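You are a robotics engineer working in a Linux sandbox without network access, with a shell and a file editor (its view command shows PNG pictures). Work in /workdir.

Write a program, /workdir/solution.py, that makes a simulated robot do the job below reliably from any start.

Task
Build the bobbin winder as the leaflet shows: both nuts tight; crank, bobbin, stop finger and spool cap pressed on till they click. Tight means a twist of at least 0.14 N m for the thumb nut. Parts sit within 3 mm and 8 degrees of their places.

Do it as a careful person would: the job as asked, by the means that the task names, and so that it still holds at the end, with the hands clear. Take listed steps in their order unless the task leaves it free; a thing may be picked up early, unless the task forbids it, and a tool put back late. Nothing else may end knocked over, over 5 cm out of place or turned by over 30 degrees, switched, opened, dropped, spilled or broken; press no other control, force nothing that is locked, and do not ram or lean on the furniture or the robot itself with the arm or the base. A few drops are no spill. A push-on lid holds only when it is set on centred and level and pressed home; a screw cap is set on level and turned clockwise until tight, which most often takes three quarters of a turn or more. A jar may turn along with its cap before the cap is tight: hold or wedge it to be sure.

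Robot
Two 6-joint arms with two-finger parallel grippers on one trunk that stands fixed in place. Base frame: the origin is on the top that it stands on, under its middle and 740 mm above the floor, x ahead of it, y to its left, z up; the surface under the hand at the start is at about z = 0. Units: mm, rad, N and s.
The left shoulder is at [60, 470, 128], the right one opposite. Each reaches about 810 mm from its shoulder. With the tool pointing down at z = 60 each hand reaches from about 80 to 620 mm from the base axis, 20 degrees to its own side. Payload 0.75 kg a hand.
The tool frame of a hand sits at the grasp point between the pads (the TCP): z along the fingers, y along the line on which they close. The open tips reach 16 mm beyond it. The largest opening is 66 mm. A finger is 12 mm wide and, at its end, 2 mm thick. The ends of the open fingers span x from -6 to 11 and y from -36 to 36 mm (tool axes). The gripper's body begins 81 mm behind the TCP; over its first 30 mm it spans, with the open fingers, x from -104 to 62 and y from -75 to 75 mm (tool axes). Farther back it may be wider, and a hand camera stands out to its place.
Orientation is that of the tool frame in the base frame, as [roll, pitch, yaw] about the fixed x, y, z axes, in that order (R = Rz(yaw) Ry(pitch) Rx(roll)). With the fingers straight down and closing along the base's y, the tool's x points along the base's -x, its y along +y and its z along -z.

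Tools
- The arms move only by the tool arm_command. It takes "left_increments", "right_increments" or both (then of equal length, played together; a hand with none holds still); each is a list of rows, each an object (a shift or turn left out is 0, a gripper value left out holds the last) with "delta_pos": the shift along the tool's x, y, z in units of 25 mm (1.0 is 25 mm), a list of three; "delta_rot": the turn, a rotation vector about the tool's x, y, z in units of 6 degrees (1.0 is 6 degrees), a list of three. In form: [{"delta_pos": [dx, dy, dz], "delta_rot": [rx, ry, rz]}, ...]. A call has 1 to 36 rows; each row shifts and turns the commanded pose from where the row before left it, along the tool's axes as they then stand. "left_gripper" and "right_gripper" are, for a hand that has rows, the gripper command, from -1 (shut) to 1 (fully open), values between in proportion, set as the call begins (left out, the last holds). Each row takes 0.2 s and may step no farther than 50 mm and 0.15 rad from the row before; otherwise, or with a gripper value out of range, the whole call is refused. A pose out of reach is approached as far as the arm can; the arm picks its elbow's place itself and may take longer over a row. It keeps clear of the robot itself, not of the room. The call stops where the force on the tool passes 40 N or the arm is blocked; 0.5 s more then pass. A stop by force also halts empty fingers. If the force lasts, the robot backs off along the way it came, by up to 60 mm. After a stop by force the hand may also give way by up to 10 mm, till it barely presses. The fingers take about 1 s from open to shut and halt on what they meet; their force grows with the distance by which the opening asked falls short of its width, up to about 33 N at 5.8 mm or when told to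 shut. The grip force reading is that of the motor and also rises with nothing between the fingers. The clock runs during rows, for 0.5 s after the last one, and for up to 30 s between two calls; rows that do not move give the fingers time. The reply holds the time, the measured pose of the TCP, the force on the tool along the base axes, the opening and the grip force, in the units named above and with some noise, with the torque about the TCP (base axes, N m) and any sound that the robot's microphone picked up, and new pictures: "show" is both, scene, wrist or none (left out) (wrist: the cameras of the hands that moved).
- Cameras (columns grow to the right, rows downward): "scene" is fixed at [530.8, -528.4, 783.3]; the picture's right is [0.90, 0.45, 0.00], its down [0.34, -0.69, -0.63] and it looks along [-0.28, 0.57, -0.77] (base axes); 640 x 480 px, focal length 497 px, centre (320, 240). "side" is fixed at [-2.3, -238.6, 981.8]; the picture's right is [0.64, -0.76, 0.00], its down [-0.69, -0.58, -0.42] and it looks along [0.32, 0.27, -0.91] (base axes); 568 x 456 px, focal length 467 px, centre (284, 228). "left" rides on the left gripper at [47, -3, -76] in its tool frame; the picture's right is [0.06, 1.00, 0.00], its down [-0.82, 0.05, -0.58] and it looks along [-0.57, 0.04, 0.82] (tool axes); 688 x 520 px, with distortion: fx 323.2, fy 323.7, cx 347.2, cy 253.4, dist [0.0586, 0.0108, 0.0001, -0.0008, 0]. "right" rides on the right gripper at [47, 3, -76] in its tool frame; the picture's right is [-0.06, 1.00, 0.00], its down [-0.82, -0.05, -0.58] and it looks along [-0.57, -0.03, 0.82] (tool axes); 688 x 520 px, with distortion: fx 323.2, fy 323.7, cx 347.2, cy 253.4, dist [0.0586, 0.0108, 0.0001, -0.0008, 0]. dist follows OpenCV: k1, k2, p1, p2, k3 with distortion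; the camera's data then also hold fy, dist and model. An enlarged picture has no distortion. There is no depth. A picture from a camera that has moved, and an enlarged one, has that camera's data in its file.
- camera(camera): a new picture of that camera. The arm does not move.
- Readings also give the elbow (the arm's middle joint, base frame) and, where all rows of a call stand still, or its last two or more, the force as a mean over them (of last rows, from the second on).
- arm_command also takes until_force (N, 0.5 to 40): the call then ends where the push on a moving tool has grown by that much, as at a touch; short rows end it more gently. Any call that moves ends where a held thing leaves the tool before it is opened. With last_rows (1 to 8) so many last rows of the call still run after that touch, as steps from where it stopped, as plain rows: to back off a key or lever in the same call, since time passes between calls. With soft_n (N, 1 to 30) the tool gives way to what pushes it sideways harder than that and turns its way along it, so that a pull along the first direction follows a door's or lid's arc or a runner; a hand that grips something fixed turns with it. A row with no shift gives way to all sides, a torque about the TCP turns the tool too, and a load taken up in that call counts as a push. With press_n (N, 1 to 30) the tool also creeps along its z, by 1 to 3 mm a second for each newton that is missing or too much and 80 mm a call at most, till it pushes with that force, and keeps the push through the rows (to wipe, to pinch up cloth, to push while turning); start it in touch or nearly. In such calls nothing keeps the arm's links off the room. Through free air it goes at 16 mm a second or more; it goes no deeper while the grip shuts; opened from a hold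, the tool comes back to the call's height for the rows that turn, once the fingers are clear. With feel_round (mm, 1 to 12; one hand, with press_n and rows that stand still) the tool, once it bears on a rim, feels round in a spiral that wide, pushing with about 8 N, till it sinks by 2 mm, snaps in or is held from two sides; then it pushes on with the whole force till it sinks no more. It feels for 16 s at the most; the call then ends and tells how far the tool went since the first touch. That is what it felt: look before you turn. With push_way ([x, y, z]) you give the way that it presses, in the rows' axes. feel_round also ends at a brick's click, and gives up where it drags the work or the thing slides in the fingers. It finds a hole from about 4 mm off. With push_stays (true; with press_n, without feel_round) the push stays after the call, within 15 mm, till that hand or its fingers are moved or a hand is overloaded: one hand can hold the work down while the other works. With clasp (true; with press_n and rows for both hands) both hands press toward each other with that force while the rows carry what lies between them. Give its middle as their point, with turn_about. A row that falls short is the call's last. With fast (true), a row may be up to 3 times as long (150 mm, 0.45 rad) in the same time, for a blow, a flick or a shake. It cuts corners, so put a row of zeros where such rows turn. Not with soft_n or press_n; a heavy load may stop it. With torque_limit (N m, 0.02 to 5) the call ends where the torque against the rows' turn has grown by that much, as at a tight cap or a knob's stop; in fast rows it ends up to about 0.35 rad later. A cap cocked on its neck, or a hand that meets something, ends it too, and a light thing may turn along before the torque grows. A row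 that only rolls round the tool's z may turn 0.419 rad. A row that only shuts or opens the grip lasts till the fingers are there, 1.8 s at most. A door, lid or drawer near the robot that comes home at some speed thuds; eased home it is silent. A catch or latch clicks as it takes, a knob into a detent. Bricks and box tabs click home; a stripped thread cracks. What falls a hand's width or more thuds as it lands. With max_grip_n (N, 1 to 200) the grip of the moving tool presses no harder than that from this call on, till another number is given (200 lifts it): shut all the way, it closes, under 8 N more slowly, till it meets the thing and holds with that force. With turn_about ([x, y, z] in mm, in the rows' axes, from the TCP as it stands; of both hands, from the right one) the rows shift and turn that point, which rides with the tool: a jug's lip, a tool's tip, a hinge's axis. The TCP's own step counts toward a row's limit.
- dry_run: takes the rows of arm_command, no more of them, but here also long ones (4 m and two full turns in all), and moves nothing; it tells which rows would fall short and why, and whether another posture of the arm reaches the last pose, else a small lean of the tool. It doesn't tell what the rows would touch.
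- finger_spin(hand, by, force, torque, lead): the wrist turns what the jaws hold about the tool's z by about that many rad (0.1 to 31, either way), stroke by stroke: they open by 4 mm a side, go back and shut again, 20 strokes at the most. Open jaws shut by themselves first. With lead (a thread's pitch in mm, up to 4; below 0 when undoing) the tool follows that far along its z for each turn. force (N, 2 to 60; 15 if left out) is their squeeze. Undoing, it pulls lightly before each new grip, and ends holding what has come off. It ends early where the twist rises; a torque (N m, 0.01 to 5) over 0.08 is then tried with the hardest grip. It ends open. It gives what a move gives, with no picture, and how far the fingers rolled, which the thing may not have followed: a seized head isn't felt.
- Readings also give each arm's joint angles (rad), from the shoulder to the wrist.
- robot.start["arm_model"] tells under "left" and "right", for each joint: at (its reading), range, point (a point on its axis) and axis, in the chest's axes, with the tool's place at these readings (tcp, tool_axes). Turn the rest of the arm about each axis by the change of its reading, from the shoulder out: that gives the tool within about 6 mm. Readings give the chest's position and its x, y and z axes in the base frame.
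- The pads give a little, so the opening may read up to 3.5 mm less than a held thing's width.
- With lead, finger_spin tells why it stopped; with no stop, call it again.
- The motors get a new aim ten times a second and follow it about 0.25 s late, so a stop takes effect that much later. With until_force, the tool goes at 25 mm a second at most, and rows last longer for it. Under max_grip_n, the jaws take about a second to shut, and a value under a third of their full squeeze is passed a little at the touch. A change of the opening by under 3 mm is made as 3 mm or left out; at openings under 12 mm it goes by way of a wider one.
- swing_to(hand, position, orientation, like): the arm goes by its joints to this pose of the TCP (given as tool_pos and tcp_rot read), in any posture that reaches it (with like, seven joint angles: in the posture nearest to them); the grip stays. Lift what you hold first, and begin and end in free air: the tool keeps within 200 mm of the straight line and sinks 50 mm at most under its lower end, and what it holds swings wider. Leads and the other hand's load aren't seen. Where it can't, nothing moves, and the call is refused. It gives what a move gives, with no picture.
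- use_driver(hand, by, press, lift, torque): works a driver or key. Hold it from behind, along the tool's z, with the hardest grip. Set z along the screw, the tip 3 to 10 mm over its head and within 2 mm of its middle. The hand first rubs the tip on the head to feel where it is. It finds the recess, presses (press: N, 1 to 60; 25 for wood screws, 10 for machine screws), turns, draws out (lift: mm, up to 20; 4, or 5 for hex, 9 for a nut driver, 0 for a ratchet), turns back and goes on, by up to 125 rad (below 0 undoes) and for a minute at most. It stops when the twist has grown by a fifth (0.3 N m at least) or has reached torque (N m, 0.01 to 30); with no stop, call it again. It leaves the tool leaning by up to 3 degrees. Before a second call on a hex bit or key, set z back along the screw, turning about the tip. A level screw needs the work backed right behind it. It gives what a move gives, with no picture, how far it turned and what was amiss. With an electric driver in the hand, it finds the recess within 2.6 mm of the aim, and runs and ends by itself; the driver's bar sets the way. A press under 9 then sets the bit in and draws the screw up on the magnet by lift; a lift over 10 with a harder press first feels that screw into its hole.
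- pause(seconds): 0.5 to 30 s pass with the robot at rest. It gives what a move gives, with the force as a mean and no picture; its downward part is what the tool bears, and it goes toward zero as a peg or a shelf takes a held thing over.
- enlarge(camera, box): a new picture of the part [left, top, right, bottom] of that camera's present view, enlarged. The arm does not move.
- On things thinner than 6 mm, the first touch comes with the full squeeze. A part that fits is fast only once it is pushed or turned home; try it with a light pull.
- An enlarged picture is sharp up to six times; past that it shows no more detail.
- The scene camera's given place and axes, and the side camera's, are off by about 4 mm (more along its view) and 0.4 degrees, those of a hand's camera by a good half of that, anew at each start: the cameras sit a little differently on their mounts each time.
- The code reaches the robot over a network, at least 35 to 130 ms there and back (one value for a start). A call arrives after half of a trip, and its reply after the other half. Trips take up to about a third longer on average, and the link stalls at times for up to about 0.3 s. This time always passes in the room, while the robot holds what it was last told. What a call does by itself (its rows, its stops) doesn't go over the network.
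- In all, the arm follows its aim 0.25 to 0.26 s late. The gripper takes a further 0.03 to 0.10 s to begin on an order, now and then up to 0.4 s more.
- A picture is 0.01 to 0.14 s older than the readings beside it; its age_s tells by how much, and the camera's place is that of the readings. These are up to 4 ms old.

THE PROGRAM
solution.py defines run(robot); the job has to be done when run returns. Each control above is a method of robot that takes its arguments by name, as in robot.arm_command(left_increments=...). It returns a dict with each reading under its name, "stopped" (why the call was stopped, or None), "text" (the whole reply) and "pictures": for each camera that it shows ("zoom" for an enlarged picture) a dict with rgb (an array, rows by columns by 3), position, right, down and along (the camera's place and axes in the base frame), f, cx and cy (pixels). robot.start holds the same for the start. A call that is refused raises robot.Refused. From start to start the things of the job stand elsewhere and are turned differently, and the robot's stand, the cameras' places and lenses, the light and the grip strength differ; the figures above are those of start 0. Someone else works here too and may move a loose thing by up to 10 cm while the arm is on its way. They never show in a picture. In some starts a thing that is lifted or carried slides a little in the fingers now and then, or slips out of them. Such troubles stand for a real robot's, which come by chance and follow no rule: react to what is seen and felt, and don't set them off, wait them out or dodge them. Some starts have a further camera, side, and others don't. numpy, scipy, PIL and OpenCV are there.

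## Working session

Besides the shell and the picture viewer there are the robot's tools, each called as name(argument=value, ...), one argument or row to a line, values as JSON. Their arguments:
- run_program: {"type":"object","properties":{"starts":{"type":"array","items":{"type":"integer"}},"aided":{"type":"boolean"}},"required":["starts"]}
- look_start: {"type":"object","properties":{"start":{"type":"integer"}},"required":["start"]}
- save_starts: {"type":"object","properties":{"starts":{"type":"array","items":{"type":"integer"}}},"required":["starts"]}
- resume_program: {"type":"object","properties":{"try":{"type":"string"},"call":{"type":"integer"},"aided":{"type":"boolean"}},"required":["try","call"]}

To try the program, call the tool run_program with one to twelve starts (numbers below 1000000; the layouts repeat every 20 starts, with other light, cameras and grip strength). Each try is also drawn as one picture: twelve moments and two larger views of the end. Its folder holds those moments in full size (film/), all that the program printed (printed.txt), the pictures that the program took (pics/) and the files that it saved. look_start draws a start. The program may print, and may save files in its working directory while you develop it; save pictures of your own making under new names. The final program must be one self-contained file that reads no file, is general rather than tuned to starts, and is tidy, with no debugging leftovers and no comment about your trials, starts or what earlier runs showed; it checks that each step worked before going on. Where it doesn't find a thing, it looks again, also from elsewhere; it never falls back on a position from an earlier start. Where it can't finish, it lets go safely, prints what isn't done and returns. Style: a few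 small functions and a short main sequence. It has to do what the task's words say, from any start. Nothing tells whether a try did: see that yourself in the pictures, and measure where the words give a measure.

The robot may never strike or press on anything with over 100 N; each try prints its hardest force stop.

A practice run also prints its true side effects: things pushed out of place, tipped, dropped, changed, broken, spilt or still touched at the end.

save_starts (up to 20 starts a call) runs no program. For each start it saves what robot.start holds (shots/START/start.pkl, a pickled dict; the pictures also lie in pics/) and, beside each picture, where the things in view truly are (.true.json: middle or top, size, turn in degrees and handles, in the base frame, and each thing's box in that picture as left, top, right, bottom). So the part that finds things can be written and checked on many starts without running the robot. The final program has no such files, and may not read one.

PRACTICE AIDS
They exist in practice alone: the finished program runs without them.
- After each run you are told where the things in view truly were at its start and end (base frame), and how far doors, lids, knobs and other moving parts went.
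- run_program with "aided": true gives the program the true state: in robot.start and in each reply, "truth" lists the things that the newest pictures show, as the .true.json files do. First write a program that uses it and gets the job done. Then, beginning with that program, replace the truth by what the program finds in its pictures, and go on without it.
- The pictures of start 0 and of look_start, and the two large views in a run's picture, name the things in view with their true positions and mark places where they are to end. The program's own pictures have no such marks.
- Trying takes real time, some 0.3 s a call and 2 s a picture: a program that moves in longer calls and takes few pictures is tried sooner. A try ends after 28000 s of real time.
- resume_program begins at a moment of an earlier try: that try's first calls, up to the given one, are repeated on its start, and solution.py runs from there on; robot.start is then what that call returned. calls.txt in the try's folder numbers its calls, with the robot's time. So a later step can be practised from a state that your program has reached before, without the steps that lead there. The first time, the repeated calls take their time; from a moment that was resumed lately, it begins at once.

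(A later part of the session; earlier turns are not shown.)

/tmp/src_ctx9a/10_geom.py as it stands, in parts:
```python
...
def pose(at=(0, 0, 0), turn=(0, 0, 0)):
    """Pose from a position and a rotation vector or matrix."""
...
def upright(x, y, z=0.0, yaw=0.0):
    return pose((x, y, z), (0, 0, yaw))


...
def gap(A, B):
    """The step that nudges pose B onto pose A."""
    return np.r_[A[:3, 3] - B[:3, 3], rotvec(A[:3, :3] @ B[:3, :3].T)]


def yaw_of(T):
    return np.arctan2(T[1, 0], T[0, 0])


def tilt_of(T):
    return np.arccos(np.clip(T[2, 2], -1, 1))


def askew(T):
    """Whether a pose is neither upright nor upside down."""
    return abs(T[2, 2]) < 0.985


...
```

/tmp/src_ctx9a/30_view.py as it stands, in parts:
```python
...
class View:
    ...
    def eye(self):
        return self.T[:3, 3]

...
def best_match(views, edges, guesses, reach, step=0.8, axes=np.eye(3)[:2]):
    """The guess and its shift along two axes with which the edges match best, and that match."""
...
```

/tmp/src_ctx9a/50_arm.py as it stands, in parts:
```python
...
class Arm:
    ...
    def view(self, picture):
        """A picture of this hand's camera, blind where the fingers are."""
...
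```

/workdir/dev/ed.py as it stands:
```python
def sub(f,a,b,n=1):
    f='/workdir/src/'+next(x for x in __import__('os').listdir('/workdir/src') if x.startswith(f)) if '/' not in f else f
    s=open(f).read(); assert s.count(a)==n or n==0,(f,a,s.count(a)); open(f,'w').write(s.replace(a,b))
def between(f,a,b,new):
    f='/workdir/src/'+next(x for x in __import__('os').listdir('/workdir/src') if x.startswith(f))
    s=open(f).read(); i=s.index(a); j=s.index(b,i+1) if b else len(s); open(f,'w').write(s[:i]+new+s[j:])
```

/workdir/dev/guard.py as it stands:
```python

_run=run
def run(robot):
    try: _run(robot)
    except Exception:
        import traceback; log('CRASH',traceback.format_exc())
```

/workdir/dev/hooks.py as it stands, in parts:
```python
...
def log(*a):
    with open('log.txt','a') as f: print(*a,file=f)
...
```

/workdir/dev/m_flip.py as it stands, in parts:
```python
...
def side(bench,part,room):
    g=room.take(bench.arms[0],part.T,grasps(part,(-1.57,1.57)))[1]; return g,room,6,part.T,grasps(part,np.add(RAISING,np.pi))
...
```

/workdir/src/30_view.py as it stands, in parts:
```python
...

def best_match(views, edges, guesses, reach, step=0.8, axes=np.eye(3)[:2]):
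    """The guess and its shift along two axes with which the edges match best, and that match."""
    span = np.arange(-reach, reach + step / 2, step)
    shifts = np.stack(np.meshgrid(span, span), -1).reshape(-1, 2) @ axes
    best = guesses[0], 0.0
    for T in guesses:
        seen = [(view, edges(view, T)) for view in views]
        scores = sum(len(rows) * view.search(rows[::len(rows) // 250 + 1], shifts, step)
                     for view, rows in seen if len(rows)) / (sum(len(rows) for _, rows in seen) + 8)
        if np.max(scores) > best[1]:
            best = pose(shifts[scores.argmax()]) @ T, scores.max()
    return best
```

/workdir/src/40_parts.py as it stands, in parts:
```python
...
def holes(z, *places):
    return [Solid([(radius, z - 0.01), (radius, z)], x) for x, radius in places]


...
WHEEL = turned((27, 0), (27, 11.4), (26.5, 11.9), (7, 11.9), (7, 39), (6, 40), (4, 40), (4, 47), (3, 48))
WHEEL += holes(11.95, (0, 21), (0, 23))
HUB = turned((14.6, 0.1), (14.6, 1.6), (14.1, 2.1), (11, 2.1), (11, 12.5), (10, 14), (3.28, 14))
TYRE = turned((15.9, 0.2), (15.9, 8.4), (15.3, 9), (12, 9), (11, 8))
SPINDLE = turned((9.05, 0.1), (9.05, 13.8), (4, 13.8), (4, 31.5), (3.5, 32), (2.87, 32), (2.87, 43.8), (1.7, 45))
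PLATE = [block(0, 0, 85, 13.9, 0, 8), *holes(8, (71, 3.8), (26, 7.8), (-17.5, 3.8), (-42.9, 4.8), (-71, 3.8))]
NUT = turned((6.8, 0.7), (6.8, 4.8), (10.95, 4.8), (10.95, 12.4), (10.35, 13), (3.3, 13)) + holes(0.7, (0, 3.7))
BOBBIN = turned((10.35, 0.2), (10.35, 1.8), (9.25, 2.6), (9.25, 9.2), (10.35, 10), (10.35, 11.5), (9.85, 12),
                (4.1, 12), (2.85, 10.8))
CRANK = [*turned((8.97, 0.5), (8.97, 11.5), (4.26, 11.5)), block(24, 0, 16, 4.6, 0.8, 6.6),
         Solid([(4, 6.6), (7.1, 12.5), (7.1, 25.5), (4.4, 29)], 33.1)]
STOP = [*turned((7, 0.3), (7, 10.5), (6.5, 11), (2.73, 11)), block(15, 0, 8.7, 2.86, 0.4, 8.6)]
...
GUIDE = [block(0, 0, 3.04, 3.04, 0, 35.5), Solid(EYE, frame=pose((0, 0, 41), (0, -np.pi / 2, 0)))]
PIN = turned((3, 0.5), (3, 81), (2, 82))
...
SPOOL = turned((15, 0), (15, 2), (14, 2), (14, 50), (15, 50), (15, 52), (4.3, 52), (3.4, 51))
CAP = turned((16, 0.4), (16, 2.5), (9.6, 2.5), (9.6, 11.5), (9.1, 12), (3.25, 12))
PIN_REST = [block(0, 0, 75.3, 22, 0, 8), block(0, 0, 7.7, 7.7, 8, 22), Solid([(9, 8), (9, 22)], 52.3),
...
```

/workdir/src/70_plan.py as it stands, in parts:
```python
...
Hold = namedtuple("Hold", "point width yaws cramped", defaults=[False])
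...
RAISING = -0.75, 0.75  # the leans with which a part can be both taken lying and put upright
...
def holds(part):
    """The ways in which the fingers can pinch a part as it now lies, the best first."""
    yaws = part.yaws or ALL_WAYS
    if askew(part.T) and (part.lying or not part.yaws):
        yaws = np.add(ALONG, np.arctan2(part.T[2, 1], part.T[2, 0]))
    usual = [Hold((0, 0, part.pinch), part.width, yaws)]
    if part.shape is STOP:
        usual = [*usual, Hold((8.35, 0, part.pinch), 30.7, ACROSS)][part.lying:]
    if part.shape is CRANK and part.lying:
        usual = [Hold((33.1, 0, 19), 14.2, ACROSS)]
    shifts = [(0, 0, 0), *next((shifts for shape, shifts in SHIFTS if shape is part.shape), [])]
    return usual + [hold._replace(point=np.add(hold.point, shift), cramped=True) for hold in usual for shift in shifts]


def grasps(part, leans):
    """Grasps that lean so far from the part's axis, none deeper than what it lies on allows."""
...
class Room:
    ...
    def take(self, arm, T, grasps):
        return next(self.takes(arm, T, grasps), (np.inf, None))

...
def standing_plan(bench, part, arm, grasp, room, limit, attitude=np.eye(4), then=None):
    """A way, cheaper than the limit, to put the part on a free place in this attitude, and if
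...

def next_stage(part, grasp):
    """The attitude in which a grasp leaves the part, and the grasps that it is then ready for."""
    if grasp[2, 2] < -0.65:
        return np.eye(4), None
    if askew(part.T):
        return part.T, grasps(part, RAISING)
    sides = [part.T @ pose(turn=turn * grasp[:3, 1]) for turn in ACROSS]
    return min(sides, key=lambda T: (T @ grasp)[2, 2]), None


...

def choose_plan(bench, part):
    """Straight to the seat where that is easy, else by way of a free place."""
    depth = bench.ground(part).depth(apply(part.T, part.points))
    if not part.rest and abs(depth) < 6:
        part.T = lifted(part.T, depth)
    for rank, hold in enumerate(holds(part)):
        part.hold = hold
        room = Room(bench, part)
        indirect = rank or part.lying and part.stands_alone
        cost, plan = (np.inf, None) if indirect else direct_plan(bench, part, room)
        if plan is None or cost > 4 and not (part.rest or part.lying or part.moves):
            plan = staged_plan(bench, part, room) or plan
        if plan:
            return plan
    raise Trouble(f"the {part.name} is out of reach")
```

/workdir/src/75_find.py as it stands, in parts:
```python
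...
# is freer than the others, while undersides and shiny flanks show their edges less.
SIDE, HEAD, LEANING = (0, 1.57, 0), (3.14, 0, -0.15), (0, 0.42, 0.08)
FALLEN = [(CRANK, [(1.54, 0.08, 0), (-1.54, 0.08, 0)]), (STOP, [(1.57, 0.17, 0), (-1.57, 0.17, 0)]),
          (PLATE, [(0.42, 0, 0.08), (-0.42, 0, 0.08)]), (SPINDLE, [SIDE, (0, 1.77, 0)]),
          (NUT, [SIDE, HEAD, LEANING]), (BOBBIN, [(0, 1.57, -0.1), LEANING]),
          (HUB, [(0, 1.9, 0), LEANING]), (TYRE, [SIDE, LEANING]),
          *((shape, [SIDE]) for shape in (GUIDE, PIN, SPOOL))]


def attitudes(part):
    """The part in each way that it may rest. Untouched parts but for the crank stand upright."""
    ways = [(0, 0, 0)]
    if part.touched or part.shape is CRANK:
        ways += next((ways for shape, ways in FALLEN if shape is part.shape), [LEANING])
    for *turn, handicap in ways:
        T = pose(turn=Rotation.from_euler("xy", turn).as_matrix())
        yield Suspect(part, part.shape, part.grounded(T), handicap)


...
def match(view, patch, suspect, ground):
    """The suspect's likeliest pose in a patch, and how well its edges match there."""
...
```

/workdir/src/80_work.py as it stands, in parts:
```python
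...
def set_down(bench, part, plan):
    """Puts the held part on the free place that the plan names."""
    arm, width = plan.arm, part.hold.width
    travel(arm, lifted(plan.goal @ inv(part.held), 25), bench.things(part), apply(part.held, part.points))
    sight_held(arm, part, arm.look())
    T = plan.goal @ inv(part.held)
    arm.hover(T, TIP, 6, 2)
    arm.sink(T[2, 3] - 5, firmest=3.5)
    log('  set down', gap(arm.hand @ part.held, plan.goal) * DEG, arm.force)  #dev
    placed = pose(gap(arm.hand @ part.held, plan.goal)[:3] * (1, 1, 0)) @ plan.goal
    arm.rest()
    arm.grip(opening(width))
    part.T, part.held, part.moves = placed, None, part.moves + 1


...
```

```bash
cd /workdir && python3 - <<'EOF'
import glob,re
import numpy as np
rows=[]
for d in sorted(glob.glob('runs/0*_start*')):
    if d[5:8] not in ('033','038','040','047'): continue
    name=None
    for l in open(d+'/log.txt'):
        if l.startswith('PLAN'): name=' '.join(l.split()[1:3])
        m=re.match(r'  grasp \[(.*?)\]',l)
        if m: rows.append((d,name,np.array(m.group(1).split(),float)))
z=np.array([r[2][2] for r in rows]); print(len(z),np.percentile(z,[0,1,5,25,50,75,95,99,100]))
for r in rows:
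    if r[2][2]<-2.4 or r[2][2]>2.5: print(r[0][5:],r[1],r[2][:3])
EOF
grep -n "^13[1-9] \|^14[0-2] " runs/047_start92/trace.txt | cut -c1-250 | head -20; grep -h TROUBLE runs/0{33,38,40,47}*/log.txt | sed 's/TROUBLE [0-9]* //; s/(array.*//; s/None//' | cut -c1-70 | sort | uniq -c | sort -rn
```

```text
676 [-5.61   -2.8725 -1.6325 -0.4625  0.21    0.6625  1.655   2.99    6.5   ]
033_start47 crank right [0.52 4.71 3.65]
033_start49 idler hub [-1.12  1.64 -2.58]
033_start51 bobbin left [ 0.1  -2.22  6.5 ]
033_start52 idler hub [-2.36  1.   -2.8 ]
033_start52 idler hub [-1.51  0.54 -3.65]
033_start55 bobbin left [ 0.77 -1.44  2.54]
038_start56 crank right [-0.79  2.01  4.27]
038_start60 thumb nut [0.69 0.18 3.29]
038_start60 crank right [2.96 1.71 2.58]
038_start61 crank right [0.73 0.22 2.51]
038_start68 crank right [0.33 1.22 2.51]
038_start70 crank right [0.11 2.07 2.79]
038_start73 idler hub [-2.36 -0.71 -5.18]
040_start62 crank right [2.49 1.44 4.83]
040_start63 bridge plate [-1.89 -2.23 -3.61]
040_start64 crank right [-0.3   0.96  2.8 ]
040_start72 thumb nut [-1.01 -0.13 -2.71]
040_start74 bridge plate [-1.6  -1.87 -2.48]
040_start76 stop finger [-0.89 -2.3   2.89]
047_start78 bobbin left [ 0.19 -0.99  3.74]
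047_start78 stop finger [1.91 2.37 4.45]
047_start79 thumb nut [ 0.97 -0.5  -4.99]
047_start90 crank right [0.17 1.49 2.83]
047_start92 idler hub [-0.2  -0.91 -3.09]
047_start92 idler hub [ 0.49  0.74 -5.61]
047_start92 idler hub [-0.02 -1.19 -3.99]
130:131 enlarge {'camera': 'left'}
131:132 arm_command {'left_increments': 4} [441.2, 56.8, 30.2] [0.81, 0.857, 0.0, 0.88, 0.045, 1.403, 0.042] [4.0, -4.9, 3.1] [0.28, 0.15, -0.02] 33.0
132:133 arm_command {'left_increments': 6} [442.2, 54.0, 24.7] [0.815, 0.855, 0.0, 0.902, 0.038, 1.363, 0.049] [0.9, -1.2, 4.0] [0.21, 0.15, -0.03] 33.0
133:134 arm_command {'left_increments': 1} [442.2, 53.7, 25.0] [0.815, 0.855, 0.0, 0.901, 0.038, 1.365, 0.049] [0.5, 0.8, 1.8] [0.22, 0.14, -0.05] 33.0
134:135 arm_command {'left_increments': 5} [439.9, 55.9, 23.2] [0.815, 0.855, 0.0, 0.906, 0.04, 1.372, 0.049] [-0.9, 0.1, -1.7] [-0.14, -0.22, 0.0] 33.0
135:136 arm_command {'left_increments': 5} [440.5, 57.8, 23.6] [0.813, 0.855, 0.0, 0.904, 0.037, 1.377, 0.051] [-6.8, 7.3, -1.5] [-0.14, -0.2, 0.01] 33.0
136:137 arm_command {'left_increments': 5} [441.2, 54.0, 24.9] [0.815, 0.855, 0.0, 0.901, 0.038, 1.367, 0.051] [0.5, -0.3, 0.2] [-0.14, -0.2, 0.01] 33.0
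137:138 arm_command {'left_increments': 5} [442.7, 57.0, 25.7] [0.812, 0.855, 0.0, 0.897, 0.037, 1.377, 0.052] [-8.6, 9.2, -1.4] [-0.22, -0.18, 0.06] 33.0
138:139 arm_command {'left_increments': 5} [441.3, 56.2, 24.4] [0.813, 0.855, 0.0, 0.902, 0.038, 1.374, 0.051] [6.3, -6.9, 1.9] [0.23, 0.17, 0.0] 33.0
139:140 arm_command {'left_increments': 5} [440.6, 57.0, 17.9] [0.813, 0.873, 0.0, 0.89, 0.038, 1.384, 0.051] [-2.0, 2.9, 1.4] [0.03, 0.05, 0.0] 33.0
140:141 arm_command {'left_increments': 1} [440.5, 56.9, 17.8] [0.813, 0.874, 0.0, 0.89, 0.038, 1.384, 0.051] [-7.2, 6.3, -1.5] [-0.02, -0.11, -0.04] 33.0
141:142 arm_command {'left_increments': 1, 'max_grip_n': 200, 'left_gripper': -1.0} [441.5, 55.5, 20.0] [0.813, 0.874, 0.0, 0.883, 0.038, 1.386, 0.051] [-1.7, 3.1, -0.2] [-0.01, -0.1, -0.01] 27.7
     12 the fingers did not get to the thumb nut 
      8 the fingers missed the idler hub 
      8 the fingers did not get to the bobbin 
      4 the thumb nut is not where it was 
      3 the idler hub is not where it was 
      2 the fingers did not get to the thread guide 
      2 the fingers did not get to the stop finger 
      2 the drive wheel is not where it was 
      2 the crank is not where it was 
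      2 stopped in row 7 (right hand): the held thing left the tool; the comma
      2 stopped in row 6 (left hand): the held thing left the tool; the comman
      1 the thread guide is not where it was 
      1 the stop finger is not where it was 
      1 the fingers did not get to the crank 
      1 the bobbin is not where it was 
      1 stopped in row 6 (right hand): the held thing left the tool; the comma
      1 stopped in row 5 (left hand): the held thing left the tool; the comman
      1 stopped in row 1 (left hand): the force on the tool passed its limit a
      1 out of reach 
```

```bash
cd /workdir && cat dev/lib.py dev/t_lost.py dev/m_slip.py dev/m_none.py dev/build.py; ls dev
```

```text
import glob as _g, sys, pickle, os, time
for _f in sorted(_g.glob('/workdir/src/*.py')): exec(compile(open(_f).read(),_f,'exec'))
np.set_printoptions(precision=2, suppress=True, linewidth=200)
DEG=np.array([1,1,1,57.3,57.3,57.3])
def overlay(view,rowsets,scale=1,box=None,gamma=.8):
    im=(255*np.clip(view.rgb/190,0,1)**gamma).astype(np.uint8)[...,::-1].copy()
    im[view.blind,0]=np.minimum(im[view.blind,0].astype(int)+50,255)
    o=np.zeros(2)
    if box is not None: im=im[max(box[1],0):box[3],max(box[0],0):box[2]]; o=np.maximum(box[:2],0)
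    im=cv2.resize(im,None,fx=scale,fy=scale,interpolation=cv2.INTER_CUBIC)
    for rows,col in zip(rowsets,[(255,0,255),(0,255,255),(255,255,0),(0,0,255)]*9):
        for p in view.pixels(rows[:,:3]): cv2.circle(im,tuple((((p-o+.5)*scale-.5)*16).astype(int)),11,col,-1,cv2.LINE_AA,4)
    return im

def log(*a): print(*a)
def rec(*a,**k): pass
def save(*a,**k): pass
JL=[]; SIGHTS=[]
def recs(f):
    with open(f,'rb') as h:
        while True:
            try: tag,name,d,T,k=pickle.load(h)
            except EOFError: return
            v=View.__new__(View); v.__dict__.update(d)
            if v.rgb.ndim<3: v.rgb=cv2.imdecode(v.rgb,1).astype(np.float32)/.8; v.blind=np.unpackbits(v.blind)[:v.size.prod()].reshape(v.size[::-1])>0
            v.rgb=v.rgb.astype(np.float32); yield tag,name,v,T,k
TRUTH=pickle.load(open('/workdir/dev/truth20.pkl','rb'))
def load_cp(path):
    class U(pickle.Unpickler):
        def find_class(s,m,n): return globals()[n] if m=='devmod' else super().find_class(m,n)
    b=U(open(path,'rb')).load()[0]
    for p,new in zip(b.parts,kit()): p.__dict__.update({k:v for k,v in new.__dict__.items() if k not in('T','fitted','moves','rest')})
    for r,sh in zip(b.rests,(PLATE_REST,PIN_REST)): r.shape=sh
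    for a in b.arms: a.spin=np.sign(a.axes[5]@a.tool[:3,2]); a.adrift=False
    return b
def sheet(tiles,cols,w=172,out='/tmp/m.png',labels=None):
    h=w*520//688; tiles=[cv2.resize(t,(w,h),interpolation=cv2.INTER_AREA) for t in tiles]
    for t,l in zip(tiles,labels or []): cv2.putText(t,str(l),(2,11),0,.38,(255,0,255),1)
    while len(tiles)%cols: tiles.append(tiles[0]*0)
    cv2.imwrite(out,np.vstack([np.hstack(tiles[i:i+cols]) for i in range(0,len(tiles),cols)]))
VERBOSE=0
"""t_lost.py [-v] [case numbers]: searches again, on the recorded views, for parts that fell"""
exec(open('dev/lib.py').read())
import itertools
# run, part, true middle
CASES=[('041_start81',4,(360,24,4)),('041_start80',4,(261,-12,24)),('041_start82',4,(306,-165,12)),('041_start83',4,(344,-48,4)),('041_start84',4,(245,16,4)),('041_start87',4,(365,28,4)),
 ('041_start80',11,(265,51,26)),('041_start85',11,(276,49,57)),('041_start86',11,(209,59,19)),('041_start84',7,(286,174,10)),('041_start84',12,(233,234,24)),
 ('041_start81',9,(277,-80,22)),('041_start81',10,(340,269,32)),('041_start87',1,(436,222,13)),('041_start87',11,(298,120,7)),('041_start84',10,(250,260,11))]
VERBOSE='-v' in sys.argv
LOG=[]
def log(*a): LOG.append(' '.join(map(str,a)))
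def groups(d,name):
    on=False; g=None
    for tag,n,v,T,k in recs(f'runs/{d}/rec.pkl'):
        if on and tag=='seen': break
        on|=tag=='seen' and n==name
        if on and tag=='survey':
            if g: yield g
            g=[v]
        elif on and g and tag=='patch': g.append(v)
    if g: yield g
def crop(v,p):
    px=np.clip(v.pixels(p),0,v.size); low,high=px.min(0),px.max(0); size=v.size*np.clip(((high-low+24)/v.size).max(),1/3,.9); c=np.clip((low+high-size)/2,0,v.size-size).astype(int); size=size.astype(int)
    z=View.__new__(View); z.__dict__.update(v.__dict__); s=v.size/size; z.grains={}
    z.rgb=cv2.resize(v.rgb[c[1]:c[1]+size[1],c[0]:c[0]+size[0]],tuple(v.size),interpolation=cv2.INTER_CUBIC); z.blind=cv2.resize(v.blind[c[1]:c[1]+size[1],c[0]:c[0]+size[0]].astype(np.uint8),tuple(v.size))>0
    z.f=v.f*s; z.centre=(v.centre-c+.5)*s-.5; return z
class A:
    side='x'
    def __init__(s,g): s.g=g
    def look(s): return s.g[0]
    def zoom(s,v,p):
        q=p.reshape(4,-1,3).mean(0); c=crop(v,p)
        ok=[z for z in s.g[1:] if z.sees(q,0).mean()>.97*v.sees(q,0).mean() and z.f[0]>.7*c.f[0]]
        return max(ok,key=lambda z:z.f[0]) if ok else c
def setup(i):
    d,k,at=CASES[i]; b=load_cp(f'runs/{d}/cp_{k-1 if k!=7 else 4}.pkl'); p=b.parts[k]
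    for q in b.parts:
        if q.T is None and not q.fitted: q.T=pose((900,0,0)); q.rest=None
    if k>4 and d[-2:] in('81','84'):
        b.parts[4].T={'81':upright(360,24,0,np.radians(-86)),'84':upright(245,16,0,np.radians(-95))}[d[-2:]]
        if d[-2:]=='81': b.rests[0].T=upright(425,85,0,np.radians(-110))
    if k==12: b.parts[11].fitted=True
    if i==0: b.rests[0].T=None
    p.touched=True; p.rest=None; p.lose(np.array(at,float)); return b,p,d,np.array(at,float)
if __name__=='__main__':
  for i in [int(a) for a in sys.argv[1:] if a!='-v'] or range(len(CASES)):
    b,p,d,at=setup(i); t=time.time(); LOG.clear(); n=0
    if 'forget' in globals(): forget(b,p)
    for g in itertools.islice(groups(d,p.name),4):
        n+=1; search(b,A(g),.43)
        if p.T is not None: break
    print(i,d,p.name,'views',n,'%.0fs'%(time.time()-t),'NOT FOUND' if p.T is None else 'err %s tilt %.0f'%((apply(p.T,p.points).max(0)/2+apply(p.T,p.points).min(0)/2-at).round(),tilt_of(p.T)*57.3),[l[8:].split('[')[0] for l in LOG if 'found' in l],flush=True)
    if VERBOSE: print('\n'.join(LOG))
# dev: lets parts fall early in the carry, to practise the recovery
_travel=travel; SLIP={}
def travel(arm,T,things,load=np.zeros((0,3)),**o):
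    part=SLIP.get('part')
    if not len(load) or part is None: return _travel(arm,T,things,load,**o)
    SLIP['part']=None; keep=arm.follow; got=[]
    arm.follow=lambda path,**k: got.extend(path)
    _travel(arm,T,things,load); del arm.follow
    n=min(SLIP['rng'].integers(3,7),len(got)-2)
    if n>0: arm.follow(got[:n])
    arm.follow(got[max(n,0):n+3],**{arm.side+'_gripper':(arm.width+12)/33-1})
    log('DROPPED',part.name,bench_.robot.n,arm.tips,'in base frame',apply(inv(bench_.base),arm.tips)); raise Trouble('dropped')
NEEDS={8:0,2:1,7:3,5:4,6:4,12:11,13:11,14:13}
def build(bench):
    global bench_; bench_=bench
    if bench.base is None:
        for arm in bench.arms: park(arm)
        bench.base, bench.leaflet = calibrate(bench.arms)
        survey(bench); checkpoint(bench,'found')
    SLIP['rng']=rng=np.random.default_rng(int(abs(bench.base[0,3])*1000)); failed=[]
    for k,part in enumerate(bench.parts):
        if part.fitted or k==6 or NEEDS.get(k) in failed:
            if not part.fitted: failed.append(k)
            continue
        SLIP['part']=part if rng.random()<.6 else None; dropped=SLIP['part'] is not None
        try: build_in(bench,part); dropped and log('RECOVERED',part.name)
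        except Failure as e:
            log('FAILED',part.name,e); failed.append(k); print('lost',part.name,e)
            SLIP['part']=None
            for a in bench.arms: attempt(withdraw,bench,a)
            part.arm=part.held=None
            if part.T is None: part.T=pose((900,0,0)); part.rest=None
        checkpoint(bench,str(k))
"""python3 dev/build.py [devmain.py ...]: concatenates src (+ hooks + dev mains) into solution.py; lines ending in #dev are dropped from the final build"""
import glob,sys,re
s=''.join(open(f).read() for f in sorted(glob.glob('/workdir/src/*.py')))
if sys.argv[1:]: s+='\n'+open('/workdir/dev/hooks.py').read()+''.join('\n'+open(f).read() for f in sys.argv[1:])+open('/workdir/dev/guard.py').read()
else: s=re.sub(r'.*#dev\n','',s)
compile(s,'solution.py','exec'); open('/workdir/solution.py','w').write(s); print(len(s.split('\n')),'lines')
__pycache__
an1.py
an2.py
an3.py
basefit.py
build.py
calan.py
calan2.py
calan3.py
calan4.py
calan5.py
calan6.py
cover.py
ed.py
eng.py
fake.py
fingfit.py
guard.py
hooks.py
kin.py
layouts.pkl
layouts.py
lib.py
lost.txt
m_collect.py
m_drop.py
m_find.py
m_flip.py
m_j.py
m_lost.py
m_none.py
m_nut.py
m_nut2.py
m_one.py
m_probe.py
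m_side.py
m_slip.py
m_two.py
mini.py
mont.py
ortho.py
partfit.py
partfit2.py
pics.py
resume.txt
ringfit.py
sag.py
sag2.py
sag3.py
sag4.py
seg.py
smoke.py
stats.py
stitch.py
surv.py
surv2.py
t_feat.py
t_find.py
t_leaf.py
t_lost.py
t_match.py
t_plan.py
t_press.py
t_show.py
t_stat.py
truth20.pkl
```

```bash
cd /workdir && cat src/00_head.py src/10_geom.py dev/hooks.py dev/guard.py dev/ed.py dev/m_lost.py; cp -r src /tmp/src_ctx10a
```

```text
"""Builds the bobbin winder in the order of its leaflet."""
from collections import namedtuple
from itertools import islice, product

import cv2
import numpy as np
from numpy.linalg import norm
from scipy.ndimage import gaussian_filter1d
from scipy.optimize import least_squares
from scipy.spatial.transform import Rotation

# ------------------------------------------------------------------ poses (4 x 4, mm)

UP = np.array([0.0, 0.0, 1.0])


def pose(at=(0, 0, 0), turn=(0, 0, 0)):
    """Pose from a position and a rotation vector or matrix."""
    T = np.eye(4)
    turn = np.asarray(turn, float)
    T[:3, :3] = turn if turn.ndim == 2 else cv2.Rodrigues(turn)[0]
    T[:3, 3] = at
    return T


def upright(x, y, z=0.0, yaw=0.0):
    return pose((x, y, z), (0, 0, yaw))


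def lifted(T, height):
    return pose((0, 0, height)) @ T


def inv(T):
    return pose(-T[:3, :3].T @ T[:3, 3], T[:3, :3].T)


def apply(T, points):
    return np.asarray(points, float) @ T[:3, :3].T + T[:3, 3]


def rotvec(R):
    return Rotation.from_matrix(R[:3, :3]).as_rotvec()


def nudged(T, step, pivot=None):
    """T shifted by step[:3] and turned by step[3:] about a pivot, in the outer frame."""
    pivot = T[:3, 3] if pivot is None else np.asarray(pivot, float)
    return pose(pivot + step[:3], step[3:]) @ pose(-pivot) @ T


def gap(A, B):
    """The step that nudges pose B onto pose A."""
    return np.r_[A[:3, 3] - B[:3, 3], rotvec(A[:3, :3] @ B[:3, :3].T)]


def yaw_of(T):
    return np.arctan2(T[1, 0], T[0, 0])


def tilt_of(T):
    return np.arccos(np.clip(T[2, 2], -1, 1))


def askew(T):
    """Whether a pose is neither upright nor upside down."""
    return abs(T[2, 2]) < 0.985


def wrap(angle):
    return (angle + np.pi) % (2 * np.pi) - np.pi


def unit(v):
    return v / np.maximum(norm(v, axis=-1, keepdims=True), 1e-9)
# dev only: call counting, tracing, checkpoints
import pickle, time, os, sys
np.set_printoptions(precision=2, suppress=True, linewidth=220)
DEG=np.array([1,1,1,57.3,57.3,57.3])
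class Counted:
    def __init__(s,robot,n=0): s.__dict__.update(r=robot,n=n,start=robot.start,Refused=robot.Refused,truth={},clock=0); s.keep(robot.start)
    def keep(s,out):
        for t in out.get('truth',[]): s.truth[t['name']]=t
        s.clock=out.get('clock',s.clock)
    def __getattr__(s,k):
        f=getattr(s.r,k)
        def g(**kw):
            s.n+=1; out=f(**kw); s.keep(out)
            if k=='dry_run': log('   dry',s.n,out['text'][:90]); return out
            with open('trace.txt','a') as tf: print(s.n,k,{a:(len(b) if a.endswith('ments') else b) for a,b in kw.items() if a not in('position','orientation','like','box')},*[x for h in('left','right') if h+'_increments' in kw or kw.get('hand')==h for x in(out[h+'_tool_pos'],out[h+'_joint angles'],out[h+'_ft_force'],out[h+'_ft_torque'],out[h+'_width'])],file=tf)
            if out.get('stopped') or k in('finger_spin',) or 'hear' in out.get('text','') or 'sound' in out.get('text',''): log('   call',s.n,k,'|',' / '.join(l for l in out['text'].split('\n') if not l.startswith(('left_','right_','chest'))))
            return out
        return g
def log(*a):
    with open('log.txt','a') as f: print(*a,file=f)
def overlay(view,rowsets,scale=1,box=None,gamma=.8):
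    im=(255*np.clip(view.rgb/190,0,1)**gamma).astype(np.uint8)[...,::-1].copy()
    im[view.blind,0]=np.minimum(im[view.blind,0].astype(int)+40,255)
    for rows,col in zip(rowsets,[(255,0,255),(0,255,255),(255,255,0),(0,0,255)]*9):
        for p in view.pixels(rows[:,:3]): cv2.circle(im,tuple((p*16).astype(int)),11,col,-1,cv2.LINE_AA,4)
    return im
def checkpoint(b,tag,**extra):
    b.extra=extra
    import types; m=sys.modules['devmod']=types.ModuleType('devmod')
    for k,v in list(globals().items()):
        if isinstance(v,type) and v.__module__ in(__name__,'devmod'): v.__module__='devmod'; setattr(m,k,v)
    r=b.robot
    for o in(b,*b.arms): o.robot=None
    for a in b.arms: a.reply={k:v for k,v in a.reply.items() if k!='pictures'}
    pickle.dump((b,r.n),open(f'cp_{tag}.pkl','wb')); log('CHECKPOINT',tag,r.n,'clock',r.clock,time.strftime('%X'),'cpu %.0f'%time.process_time())
    for o in(b,*b.arms): o.robot=r
def restore(robot,path):
    class U(pickle.Unpickler):
        def find_class(s,m,n): return globals()[n] if m=='devmod' else super().find_class(m,n)
    b,n=U(open(path,'rb')).load(); r=robot; r.n=n
    for o in(b,*b.arms): o.robot=r
    for p,new in zip(b.parts,kit()): p.__dict__.update({k:v for k,v in new.__dict__.items() if k not in('T','fitted','moves','rest','last','arm','held','free','hold','setbacks','plan','touched','floor','misses') or not hasattr(p,k)})
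    for x,sh in zip(b.rests,(PLATE_REST,PIN_REST)): x.shape=sh
    for a in b.arms: a.spin=np.sign(a.axes[5]@a.tool[:3,2]); a.adrift=False
    return b
def save(name,view,rowsets): cv2.imwrite(f'{name}.jpg',overlay(view,rowsets))
def rec(tag,name,view,T,**k):
    d=dict(view.__dict__); d['rgb']=cv2.imencode('.png',np.clip(d['rgb']*.8,0,255).astype(np.uint8))[1]; d['blind']=np.packbits(d['blind']); d['grains']={}
    pickle.dump((tag,name,d,T,k),open('rec.pkl','ab'))
def truth_pose(t):
    c=np.array(t['centre']); T=upright(c[0],c[1],t['foot_top_z'][0],np.radians(t['yaw']))
    if t['name']=='stop finger': T=T@upright(0,8.5,0,-np.pi/2)
    if t['name']=='crank': T=upright(*c[:2],0,np.radians(t['yaw']))@(pose((-15.5,14.5,9),(np.pi/2,0,0)) if t['tilt']>45 else pose((-15.5,0,0)))
    return T
JL=[]; SIGHTS=[]
VERBOSE=0
def resumed(robot):
    log('START',time.strftime('%X'))
    path=open('/workdir/dev/resume.txt').read().strip()
    return restore(robot,path) if path and robot.start['clock']>0 else None

_run=run
def run(robot):
    try: _run(robot)
    except Exception:
        import traceback; log('CRASH',traceback.format_exc())
def sub(f,a,b,n=1):
    f='/workdir/src/'+next(x for x in __import__('os').listdir('/workdir/src') if x.startswith(f)) if '/' not in f else f
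    s=open(f).read(); assert s.count(a)==n or n==0,(f,a,s.count(a)); open(f,'w').write(s.replace(a,b))
def between(f,a,b,new):
    f='/workdir/src/'+next(x for x in __import__('os').listdir('/workdir/src') if x.startswith(f))
    s=open(f).read(); i=s.index(a); j=s.index(b,i+1) if b else len(s); open(f,'w').write(s[:i]+new+s[j:])
# dev: goes on after a recorded fall; the case is told by the start and the clock
import re
def resumed(robot):
    log('START',time.strftime('%X'),os.getcwd())
    d,k,cp,n=open('/workdir/dev/lost.txt').read().split(); k=int(k)
    b=restore(robot,f'/workdir/runs/{d}/cp_{cp}.pkl'); robot.n=int(n); b.case=k
    for a in b.arms: a.note(robot.start); a.aim=a.read
    return b
def build(bench):
    part=bench.parts[bench.case]; arm=next(a for a in bench.arms if not a.parked)
    for q in bench.parts:
        if q.T is not None and q.T[0,3]>800: q.fitted=False
    arm.sync(); part.touched=True; part.rest=None; part.setbacks=1; tips=arm.tips
    arm.grip(40); arm.rise(40); part.lose(tips)
    build_in(bench,part); log('RECOVERED',part.name)
Bench.__init__=lambda s,robot: None
```

```bash
cd /workdir && ls runs/047_start97/pics | tail -8; cat runs/047_start97/pics/$(ls runs/047_start97/pics | grep json | tail -1); echo; du -sh runs; df -h /workdir | tail -1; python3 dev/t_press.py 38 crank "spool cap" | cut -c1-150 | grep -v "lean -0 $"
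```

```text
975_zoom.json
975_zoom.png
989_left.json
989_left.png
990_zoom.json
990_zoom.png
991_zoom.json
991_zoom.png
{"position": [230.0, 67.7, 185.9], "right": [-0.9096, 0.4156, -0.0012], "down": [0.3723, 0.8161, 0.442], "along": [0.1846, 0.4016, -0.897], "f": 1314.2, "cx": 240.1, "cy": 560.7, "age_s": 0.099}
16G	runs
/dev/vda        252G   18G   64G  23% /
===== crank
038_56 8 lean 9 dn11.7 i1.0/0 [3,20,26] SNAP i-0.2/0
038_58 8 lean -0 dn16.7 i1.3/0 [3,22,28] SNAP i-0.5/1
038_59 7 lean -0 dn10.9 i0.9/0 [3,24,25] SNAP i-0.3/0
038_60 7 lean -0 dn9.8 i0.6/0 [2,23,21] SNAP i-1.0/0
038_61 8 lean -0 i-2.2/-19
038_61 9 lean -0 dn6.3 i1.5/0 [3,22,29] SNAP i-0.3/0
038_68 8 lean -0 dn10.4 i0.3/0 [2,21,24] SNAP i-1.0/0
038_70 7 lean -0 dn11.8 i1.4/0 [2,20,18] SNAP i-1.2/1
038_71 7 lean -0 dn13. i1.0/0 [5,27,38] SNAP i-1.5/0
038_73 7 lean -0 dn10.7 i1.6/0 [4,29,35] SNAP i-0.7/0
039_80 1 lean -0 dn8. i0.5/0 [3,26,30] SNAP i-0.9/0
039_81 6 lean -0 dn13. i1.9/0 [5,27,38] SNAP i0.2/0
039_82 6 lean -0 dn-0.1 i-1.0/0 [3,27,30] SNAP i-1.1/1
039_83 6 lean -0 dn10.5 i1.3/0 [2,20,24] SNAP i-0.7/0
039_85 5 lean -0 dn11.2 i1.6/0 [3,25,30] SNAP i-0.2/-1
039_86 7 lean -0 dn16.5 i-0.1/0 [3,21,33] SNAP i-1.0/0
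039_87 4 lean -0 dn2.3 i1.1/-3 [2,19,20] SNAP i0.1/-3
040_62 7 lean -0 dn15.1 i1.5/0 [3,26,30] SNAP i-1.3/0
040_63 7 lean -0 SNAP dn15. i-0.5/0
040_64 8 lean -0 dn9.9 i1.0/0 [2,21,25] SNAP i-0.6/0
040_65 7 lean -0 SNAP dn16.2 i-0.5/0
040_66 8 lean -0 dn12.3 i0.6/0 [3,27,32] SNAP i-1.1/0
040_67 7 lean -0 dn12.1 i0.5/0 [2,19,18] SNAP i-0.6/0
040_69 7 lean -0 dn10.4 i1.7/0 [2,25,21] SNAP i-0.5/0
040_72 7 lean -0 dn15.8 i0.2/0 [3,26,33] SNAP i-0.4/0
040_75 8 lean -0 dn-0.3 i0.7/1 [2,24,28] SNAP i-0.6/0
040_76 8 lean 9 dn5.1 i1.2/0 [4,23,30] SNAP i-0.7/1
041_80 5 lean -0 dn10.4 i0.9/0 [2,22,21] SNAP i0.1/0
041_81 7 lean -0 dn7.1 i1.1/0 [6,26,40] SNAP i-0.0/0
041_82 4 lean -0 dn2.8 i0.8/0 [3,32,34] SNAP i-0.3/0
041_83 5 lean -0 dn11.1 i0.7/0 [2,18,22] SNAP i-0.3/0
041_84 6 lean -0 dn14. i1.0/0 [2,20,20] SNAP i-0.1/0
041_85 9 lean -0 dn6.6 i0.7/0 [2,17,27] SNAP i-0.2/0
041_86 7 lean -0 dn8.6 i1.3/0 [3,27,29] SNAP i-0.4/0
041_87 5 lean -0 dn0.5 i0.8/0 [2,21,20] SNAP i-0.7/0
047_78 8 lean -0 dn12.4 i0.6/1 [3,28,30] SNAP i-0.6/0
047_79 6 lean -0 dn-0.3 i0.6/0 [5,26,39] SNAP i-1.3/0
047_88 8 lean -0 dn12.4 i1.8/3 [2,25,23] SNAP i0.6/3
047_89 7 lean -0 dn10.9 i1.3/0 [3,30,30] SNAP i-0.5/0
047_90 7 lean -0 dn2.7 i2.4/0 [6,30,38] SNAP i0.5/0
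047_92 8 lean -0 dn14.8 i0.8/-1 [3,27,30] SNAP i-0.9/0
047_93 6 lean -0 dn14.3 i1.4/0 [2,20,23] SNAP i0.5/0
047_94 8 lean -0 dn10.9 i0.3/1 SNAP [1,16,14] i-0.7/1
047_95 8 lean -0 dn15.9 i0.9/0 [3,28,34] SNAP i-0.3/0
047_96 7 lean 9 dn11.8 i0.8/0 [4,25,33] SNAP i1.1/0
047_97 7 lean 9 dn11.1 i-0.7/0 [2,16,17] SNAP i-0.6/0
===== spool cap
038_56 1 lean -0 dn3. i2.0/0 [2,21,25] SNAP i0.9/0
038_58 1 lean -0 dn2.5 i1.2/0 [8,31,53] SNAP i0.2/0
038_59 1 lean 17 dn3.8 i1.4/0 [4,24,23] SNAP i2.5/0 [1,7,7] i1.1/0
038_60 1 lean 9 dn2.5 i1.1/0 [3,16,26] SNAP i0.3/0
038_61 1 lean -0 dn7.7 i2.0/0 [3,27,28] SNAP i1.1/0
038_68 1 lean -0 dn1. i2.3/0 [4,24,34] SNAP i1.6/0
038_70 1 lean 17 dn8.5 i1.6/0 [3,24,30] SNAP i0.2/0
038_71 1 lean 17 dn2.4 i1.9/0 [8,24,53] SNAP i0.2/0
038_73 1 lean 9 dn3.4 i1.4/0 [6,24,42] SNAP i0.7/0
039_81 1 lean -0 dn1.5 i1.1/0 [2,20,20] SNAP i0.5/0
039_82 1 lean -0 dn3.1 i2.0/0 [3,24,27] SNAP i-0.3/0
039_83 1 lean -0 dn2.7 dn4.6 i3.0/0 [5,24,40] SNAP i-0.4/0
039_84 1 lean 17 
039_84 1 lean 17 dn9.1 i1.4/0 [3,21,23] SNAP i0.3/0
039_85 9 lean -0 dn3.9 i0.6/0 [5,20,32] SNAP i-1.4/0
039_87 7 lean 17 dn5.8 i2.0/0 [4,27,28] SNAP i-0.2/0
040_62 1 lean -0 dn0.8 i2.0/0 [2,16,21] SNAP i0.6/0
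040_63 1 lean -0 dn2.9 i2.0/0 [5,25,37] SNAP i0.6/0
040_64 1 lean 17 dn1.1 i1.5/0 [4,18,29] SNAP i0.3/0
040_65 1 lean -0 dn2.4 i1.8/0 [3,25,30] SNAP i0.5/0
040_66 1 lean -0 dn9.3 i1.4/0 [2,15,16] SNAP i0.4/0
040_67 1 lean 17 dn4.9 i1.6/0 [2,21,21] SNAP i0.6/0
040_69 1 lean -0 dn7.7 i1.9/0 [2,16,17] SNAP i0.5/0
040_72 1 lean -0 dn13. i1.5/0 [4,28,28] SNAP i0.1/0
040_75 1 lean -0 dn3.4 i1.9/0 [4,16,23] SNAP i1.5/0
040_76 1 lean -0 dn1.3 i1.4/0 [2,19,23] SNAP i0.7/0
041_82 9 lean -0 dn11.3 i2.1/0 [3,25,26] SNAP i0.7/0
041_83 1 lean -0 dn1.7 i0.5/0 [6,23,36] SNAP i-0.9/0
041_84 2 lean 17 
041_84 2 lean 9 dn11.2 i1.0/0 [2,21,21] SNAP i-0.3/0
047_78 1 lean -0 dn2.7 i2.0/0 [4,27,35] SNAP i0.6/0
047_79 9 lean -0 dn10.9 i2.6/0 [3,25,27] SNAP i1.2/0
047_88 1 lean -0 dn1.6 i2.2/0 [3,23,28] SNAP i1.0/0
047_89 9 lean -0 dn8.4 i1.5/0 [2,7,11] SNAP i0.9/0
047_90 1 lean 17 dn12.4 i1.3/0 [3,23,30] SNAP i0.6/0
047_92 1 lean -0 dn4. i1.6/0 [2,16,22] SNAP i0.6/0
047_93 9 lean 9 dn4.4 i2.4/0 [6,26,42] SNAP i0.8/0
047_94 1 lean 9 dn2.8 i1.1/0 [10,29,52] i1.1/0 [7,28,51] SNAP i0.2/0
047_95 1 lean -0 dn3.3 i2.3/0 [8,24,41] SNAP i1.2/0
047_96 1 lean -0 dn7.8 i1.3/0 [2,21,22] SNAP i0.1/0
```

```bash
cd /workdir && python3 - <<'EOF'
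exec(open('dev/ed.py').read())
# resting attitudes
between('75','FALLEN = [','def attitudes','''FALLEN = [(CRANK, [(1.54, 0.08, 0), (-1.54, 0.08, 0)]), (STOP, [(1.57, 0.17, 0), (-1.57, 0.17, 0)]),
          (PLATE, [(0.42, 0, 0.08), (-0.42, 0, 0.08)]), (SPINDLE, [SIDE, (0, 1.77, 0)]),
          (NUT, [SIDE, (3.14, 0, -0.15), LEANING]), (BOBBIN, [(0, 1.57, -0.1), LEANING]),
          (HUB, [(0, 1.9, 0), HEAD, LEANING]), (CAP, [(0, 2.15, 0), HEAD, LEANING]),
          (WHEEL, [(0, 2.13, 0), LEANING]), (TYRE, [SIDE, LEANING]),
          *((shape, [SIDE]) for shape in (GUIDE, PIN, SPOOL))]


''')
sub('75','(3.14, 0, -0.15), (0, 0.42, 0.08)','(3.14, 0, 0), (0, 0.42, 0.08)')
sub('40','(10, 14), (3.28, 14))','(10, 14), (3.28, 14))\nHUB += holes(0.1, (0, 4.2))')
sub('40','(9.1, 12), (3.25, 12))','(9.1, 12), (3.25, 12)) + holes(0.4, (0, 3.7))')
# holds and stages
sub('70','''    if part.shape is STOP:
        usual =''','''    if part.lying and not askew(part.T) and not part.yaws:
        radius, z = max(part.shape[0].profile, key=lambda point: point[0])
        usual = [Hold((0, 0, z + 1.5), 2 * radius, yaws)]
    if part.shape is STOP:
        usual =''')
between('70','def next_stage','def choose_plan','''def raising(part):
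    """The leans with which a part that lies on its side can be taken for standing it up."""
    return np.multiply(RAISING, max((tilt_of(part.T) - 0.82) / RAISING[1], 1))


def next_stage(part, grasp):
    """The attitude in which a grasp leaves the part, and the grasps that it is then ready for.
    A part that cannot be brought quite upright is let go tilted, and rights itself."""
    lean = np.pi - tilt_of(grasp)
    if not part.lying or askew(part.T) and lean < raising(part)[1] + 0.01:
        start, turn = np.eye(4), max(lean - RAISING[1], 0)
    elif askew(part.T):
        return part.T, grasps(part, raising(part))
    else:
        start, turn = part.T, np.pi - tilt_of(list(attitudes(part))[1].attitude)
    ways = [start @ pose(turn=side * turn * grasp[:3, 1]) for side in (1, -1)]
    return min(ways, key=lambda T: (T @ grasp)[2, 2]), None


def staged_plan(bench, part, room):
    """A way to stand the part on a better place, to lay it down ready for raising, or to turn it
    from its head onto its side."""
    if not part.lying:
        groups = [{-lean, lean} for lean in (0, 0.08, 0.15, 0.3, 0.45, 0.6, 0.75)]
    elif askew(part.T):
        groups = [raising(part)] * part.stands_alone + [(-1.57, 1.57), (-1.25, 1.25, -1.9, 1.9)]
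    else:
        groups = [np.add(RAISING, np.pi)]
    for limit, leans, arm in product((2.5, 6), groups, bench.arms):
        cost, grasp = room.take(arm, part.T, grasps(part, leans))
        plan = cost < limit and standing_plan(bench, part, arm, grasp, room, limit, *next_stage(part, grasp))
        if plan:
            return plan
    return None


''')
sub('80','''    placed = pose(gap(arm.hand @ part.held, plan.goal)[:3] * (1, 1, 0)) @ plan.goal
''','''    placed = pose(gap(arm.hand @ part.held, plan.goal)[:3] * (1, 1, 0)) @ plan.goal
    if tilt_of(placed) < 0.8:
        placed = upright(*placed[:2, 3], 0, yaw_of(placed))
''')
# sum-like score for the swing
sub('30','''def best_match(views, edges, guesses, reach, step=0.8, axes=np.eye(3)[:2]):
    """The guess and its shift along two axes with which the edges match best, and that match."""''','''def best_match(views, edges, guesses, reach, step=0.8, axes=np.eye(3)[:2], doubt=8):
    """The guess and its shift along two axes with which the edges match best, and that match.
    The more doubt, the more it counts how many edge points a guess has in view."""''')
sub('30','for _, rows in seen) + 8)','for _, rows in seen) + doubt)')
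EOF
grep -n "tilt_of(part.T)\|\.lying" src/*.py | grep -v "#dev" | cut -c1-150; ls runs/047_start97/pics | grep -v json | sort -n | sed -n '/^8[5-9][0-9]_/p' | tr '\n' ' '; grep -c dry runs/047_start97/log.txt
```

```text
src/70_plan.py:23:    if askew(part.T) and (part.lying or not part.yaws):
src/70_plan.py:26:    if part.lying and not askew(part.T) and not part.yaws:
src/70_plan.py:30:        usual = [*usual, Hold((8.35, 0, part.pinch), 30.7, ACROSS)][part.lying:]
src/70_plan.py:31:    if part.shape is CRANK and part.lying:
src/70_plan.py:40:    depth = 1.5 if part.hold.cramped else 3 if part.lying else 5
src/70_plan.py:89:    for lean in RAISING if part.lying else [0] if part.shape is NUT else [0, -0.15, 0.15, -0.3, 0.3]:
src/70_plan.py:133:    return np.multiply(RAISING, max((tilt_of(part.T) - 0.82) / RAISING[1], 1))
src/70_plan.py:140:    if not part.lying or askew(part.T) and lean < raising(part)[1] + 0.01:
src/70_plan.py:153:    if not part.lying:
src/70_plan.py:175:        indirect = rank or part.lying and part.stands_alone
src/70_plan.py:177:        if plan is None or cost > 4 and not (part.rest or part.lying or part.moves):
855_right.png 856_zoom.png 870_right.png 871_zoom.png 872_zoom.png 884_right.png 885_zoom.png 886_zoom.png 6
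```

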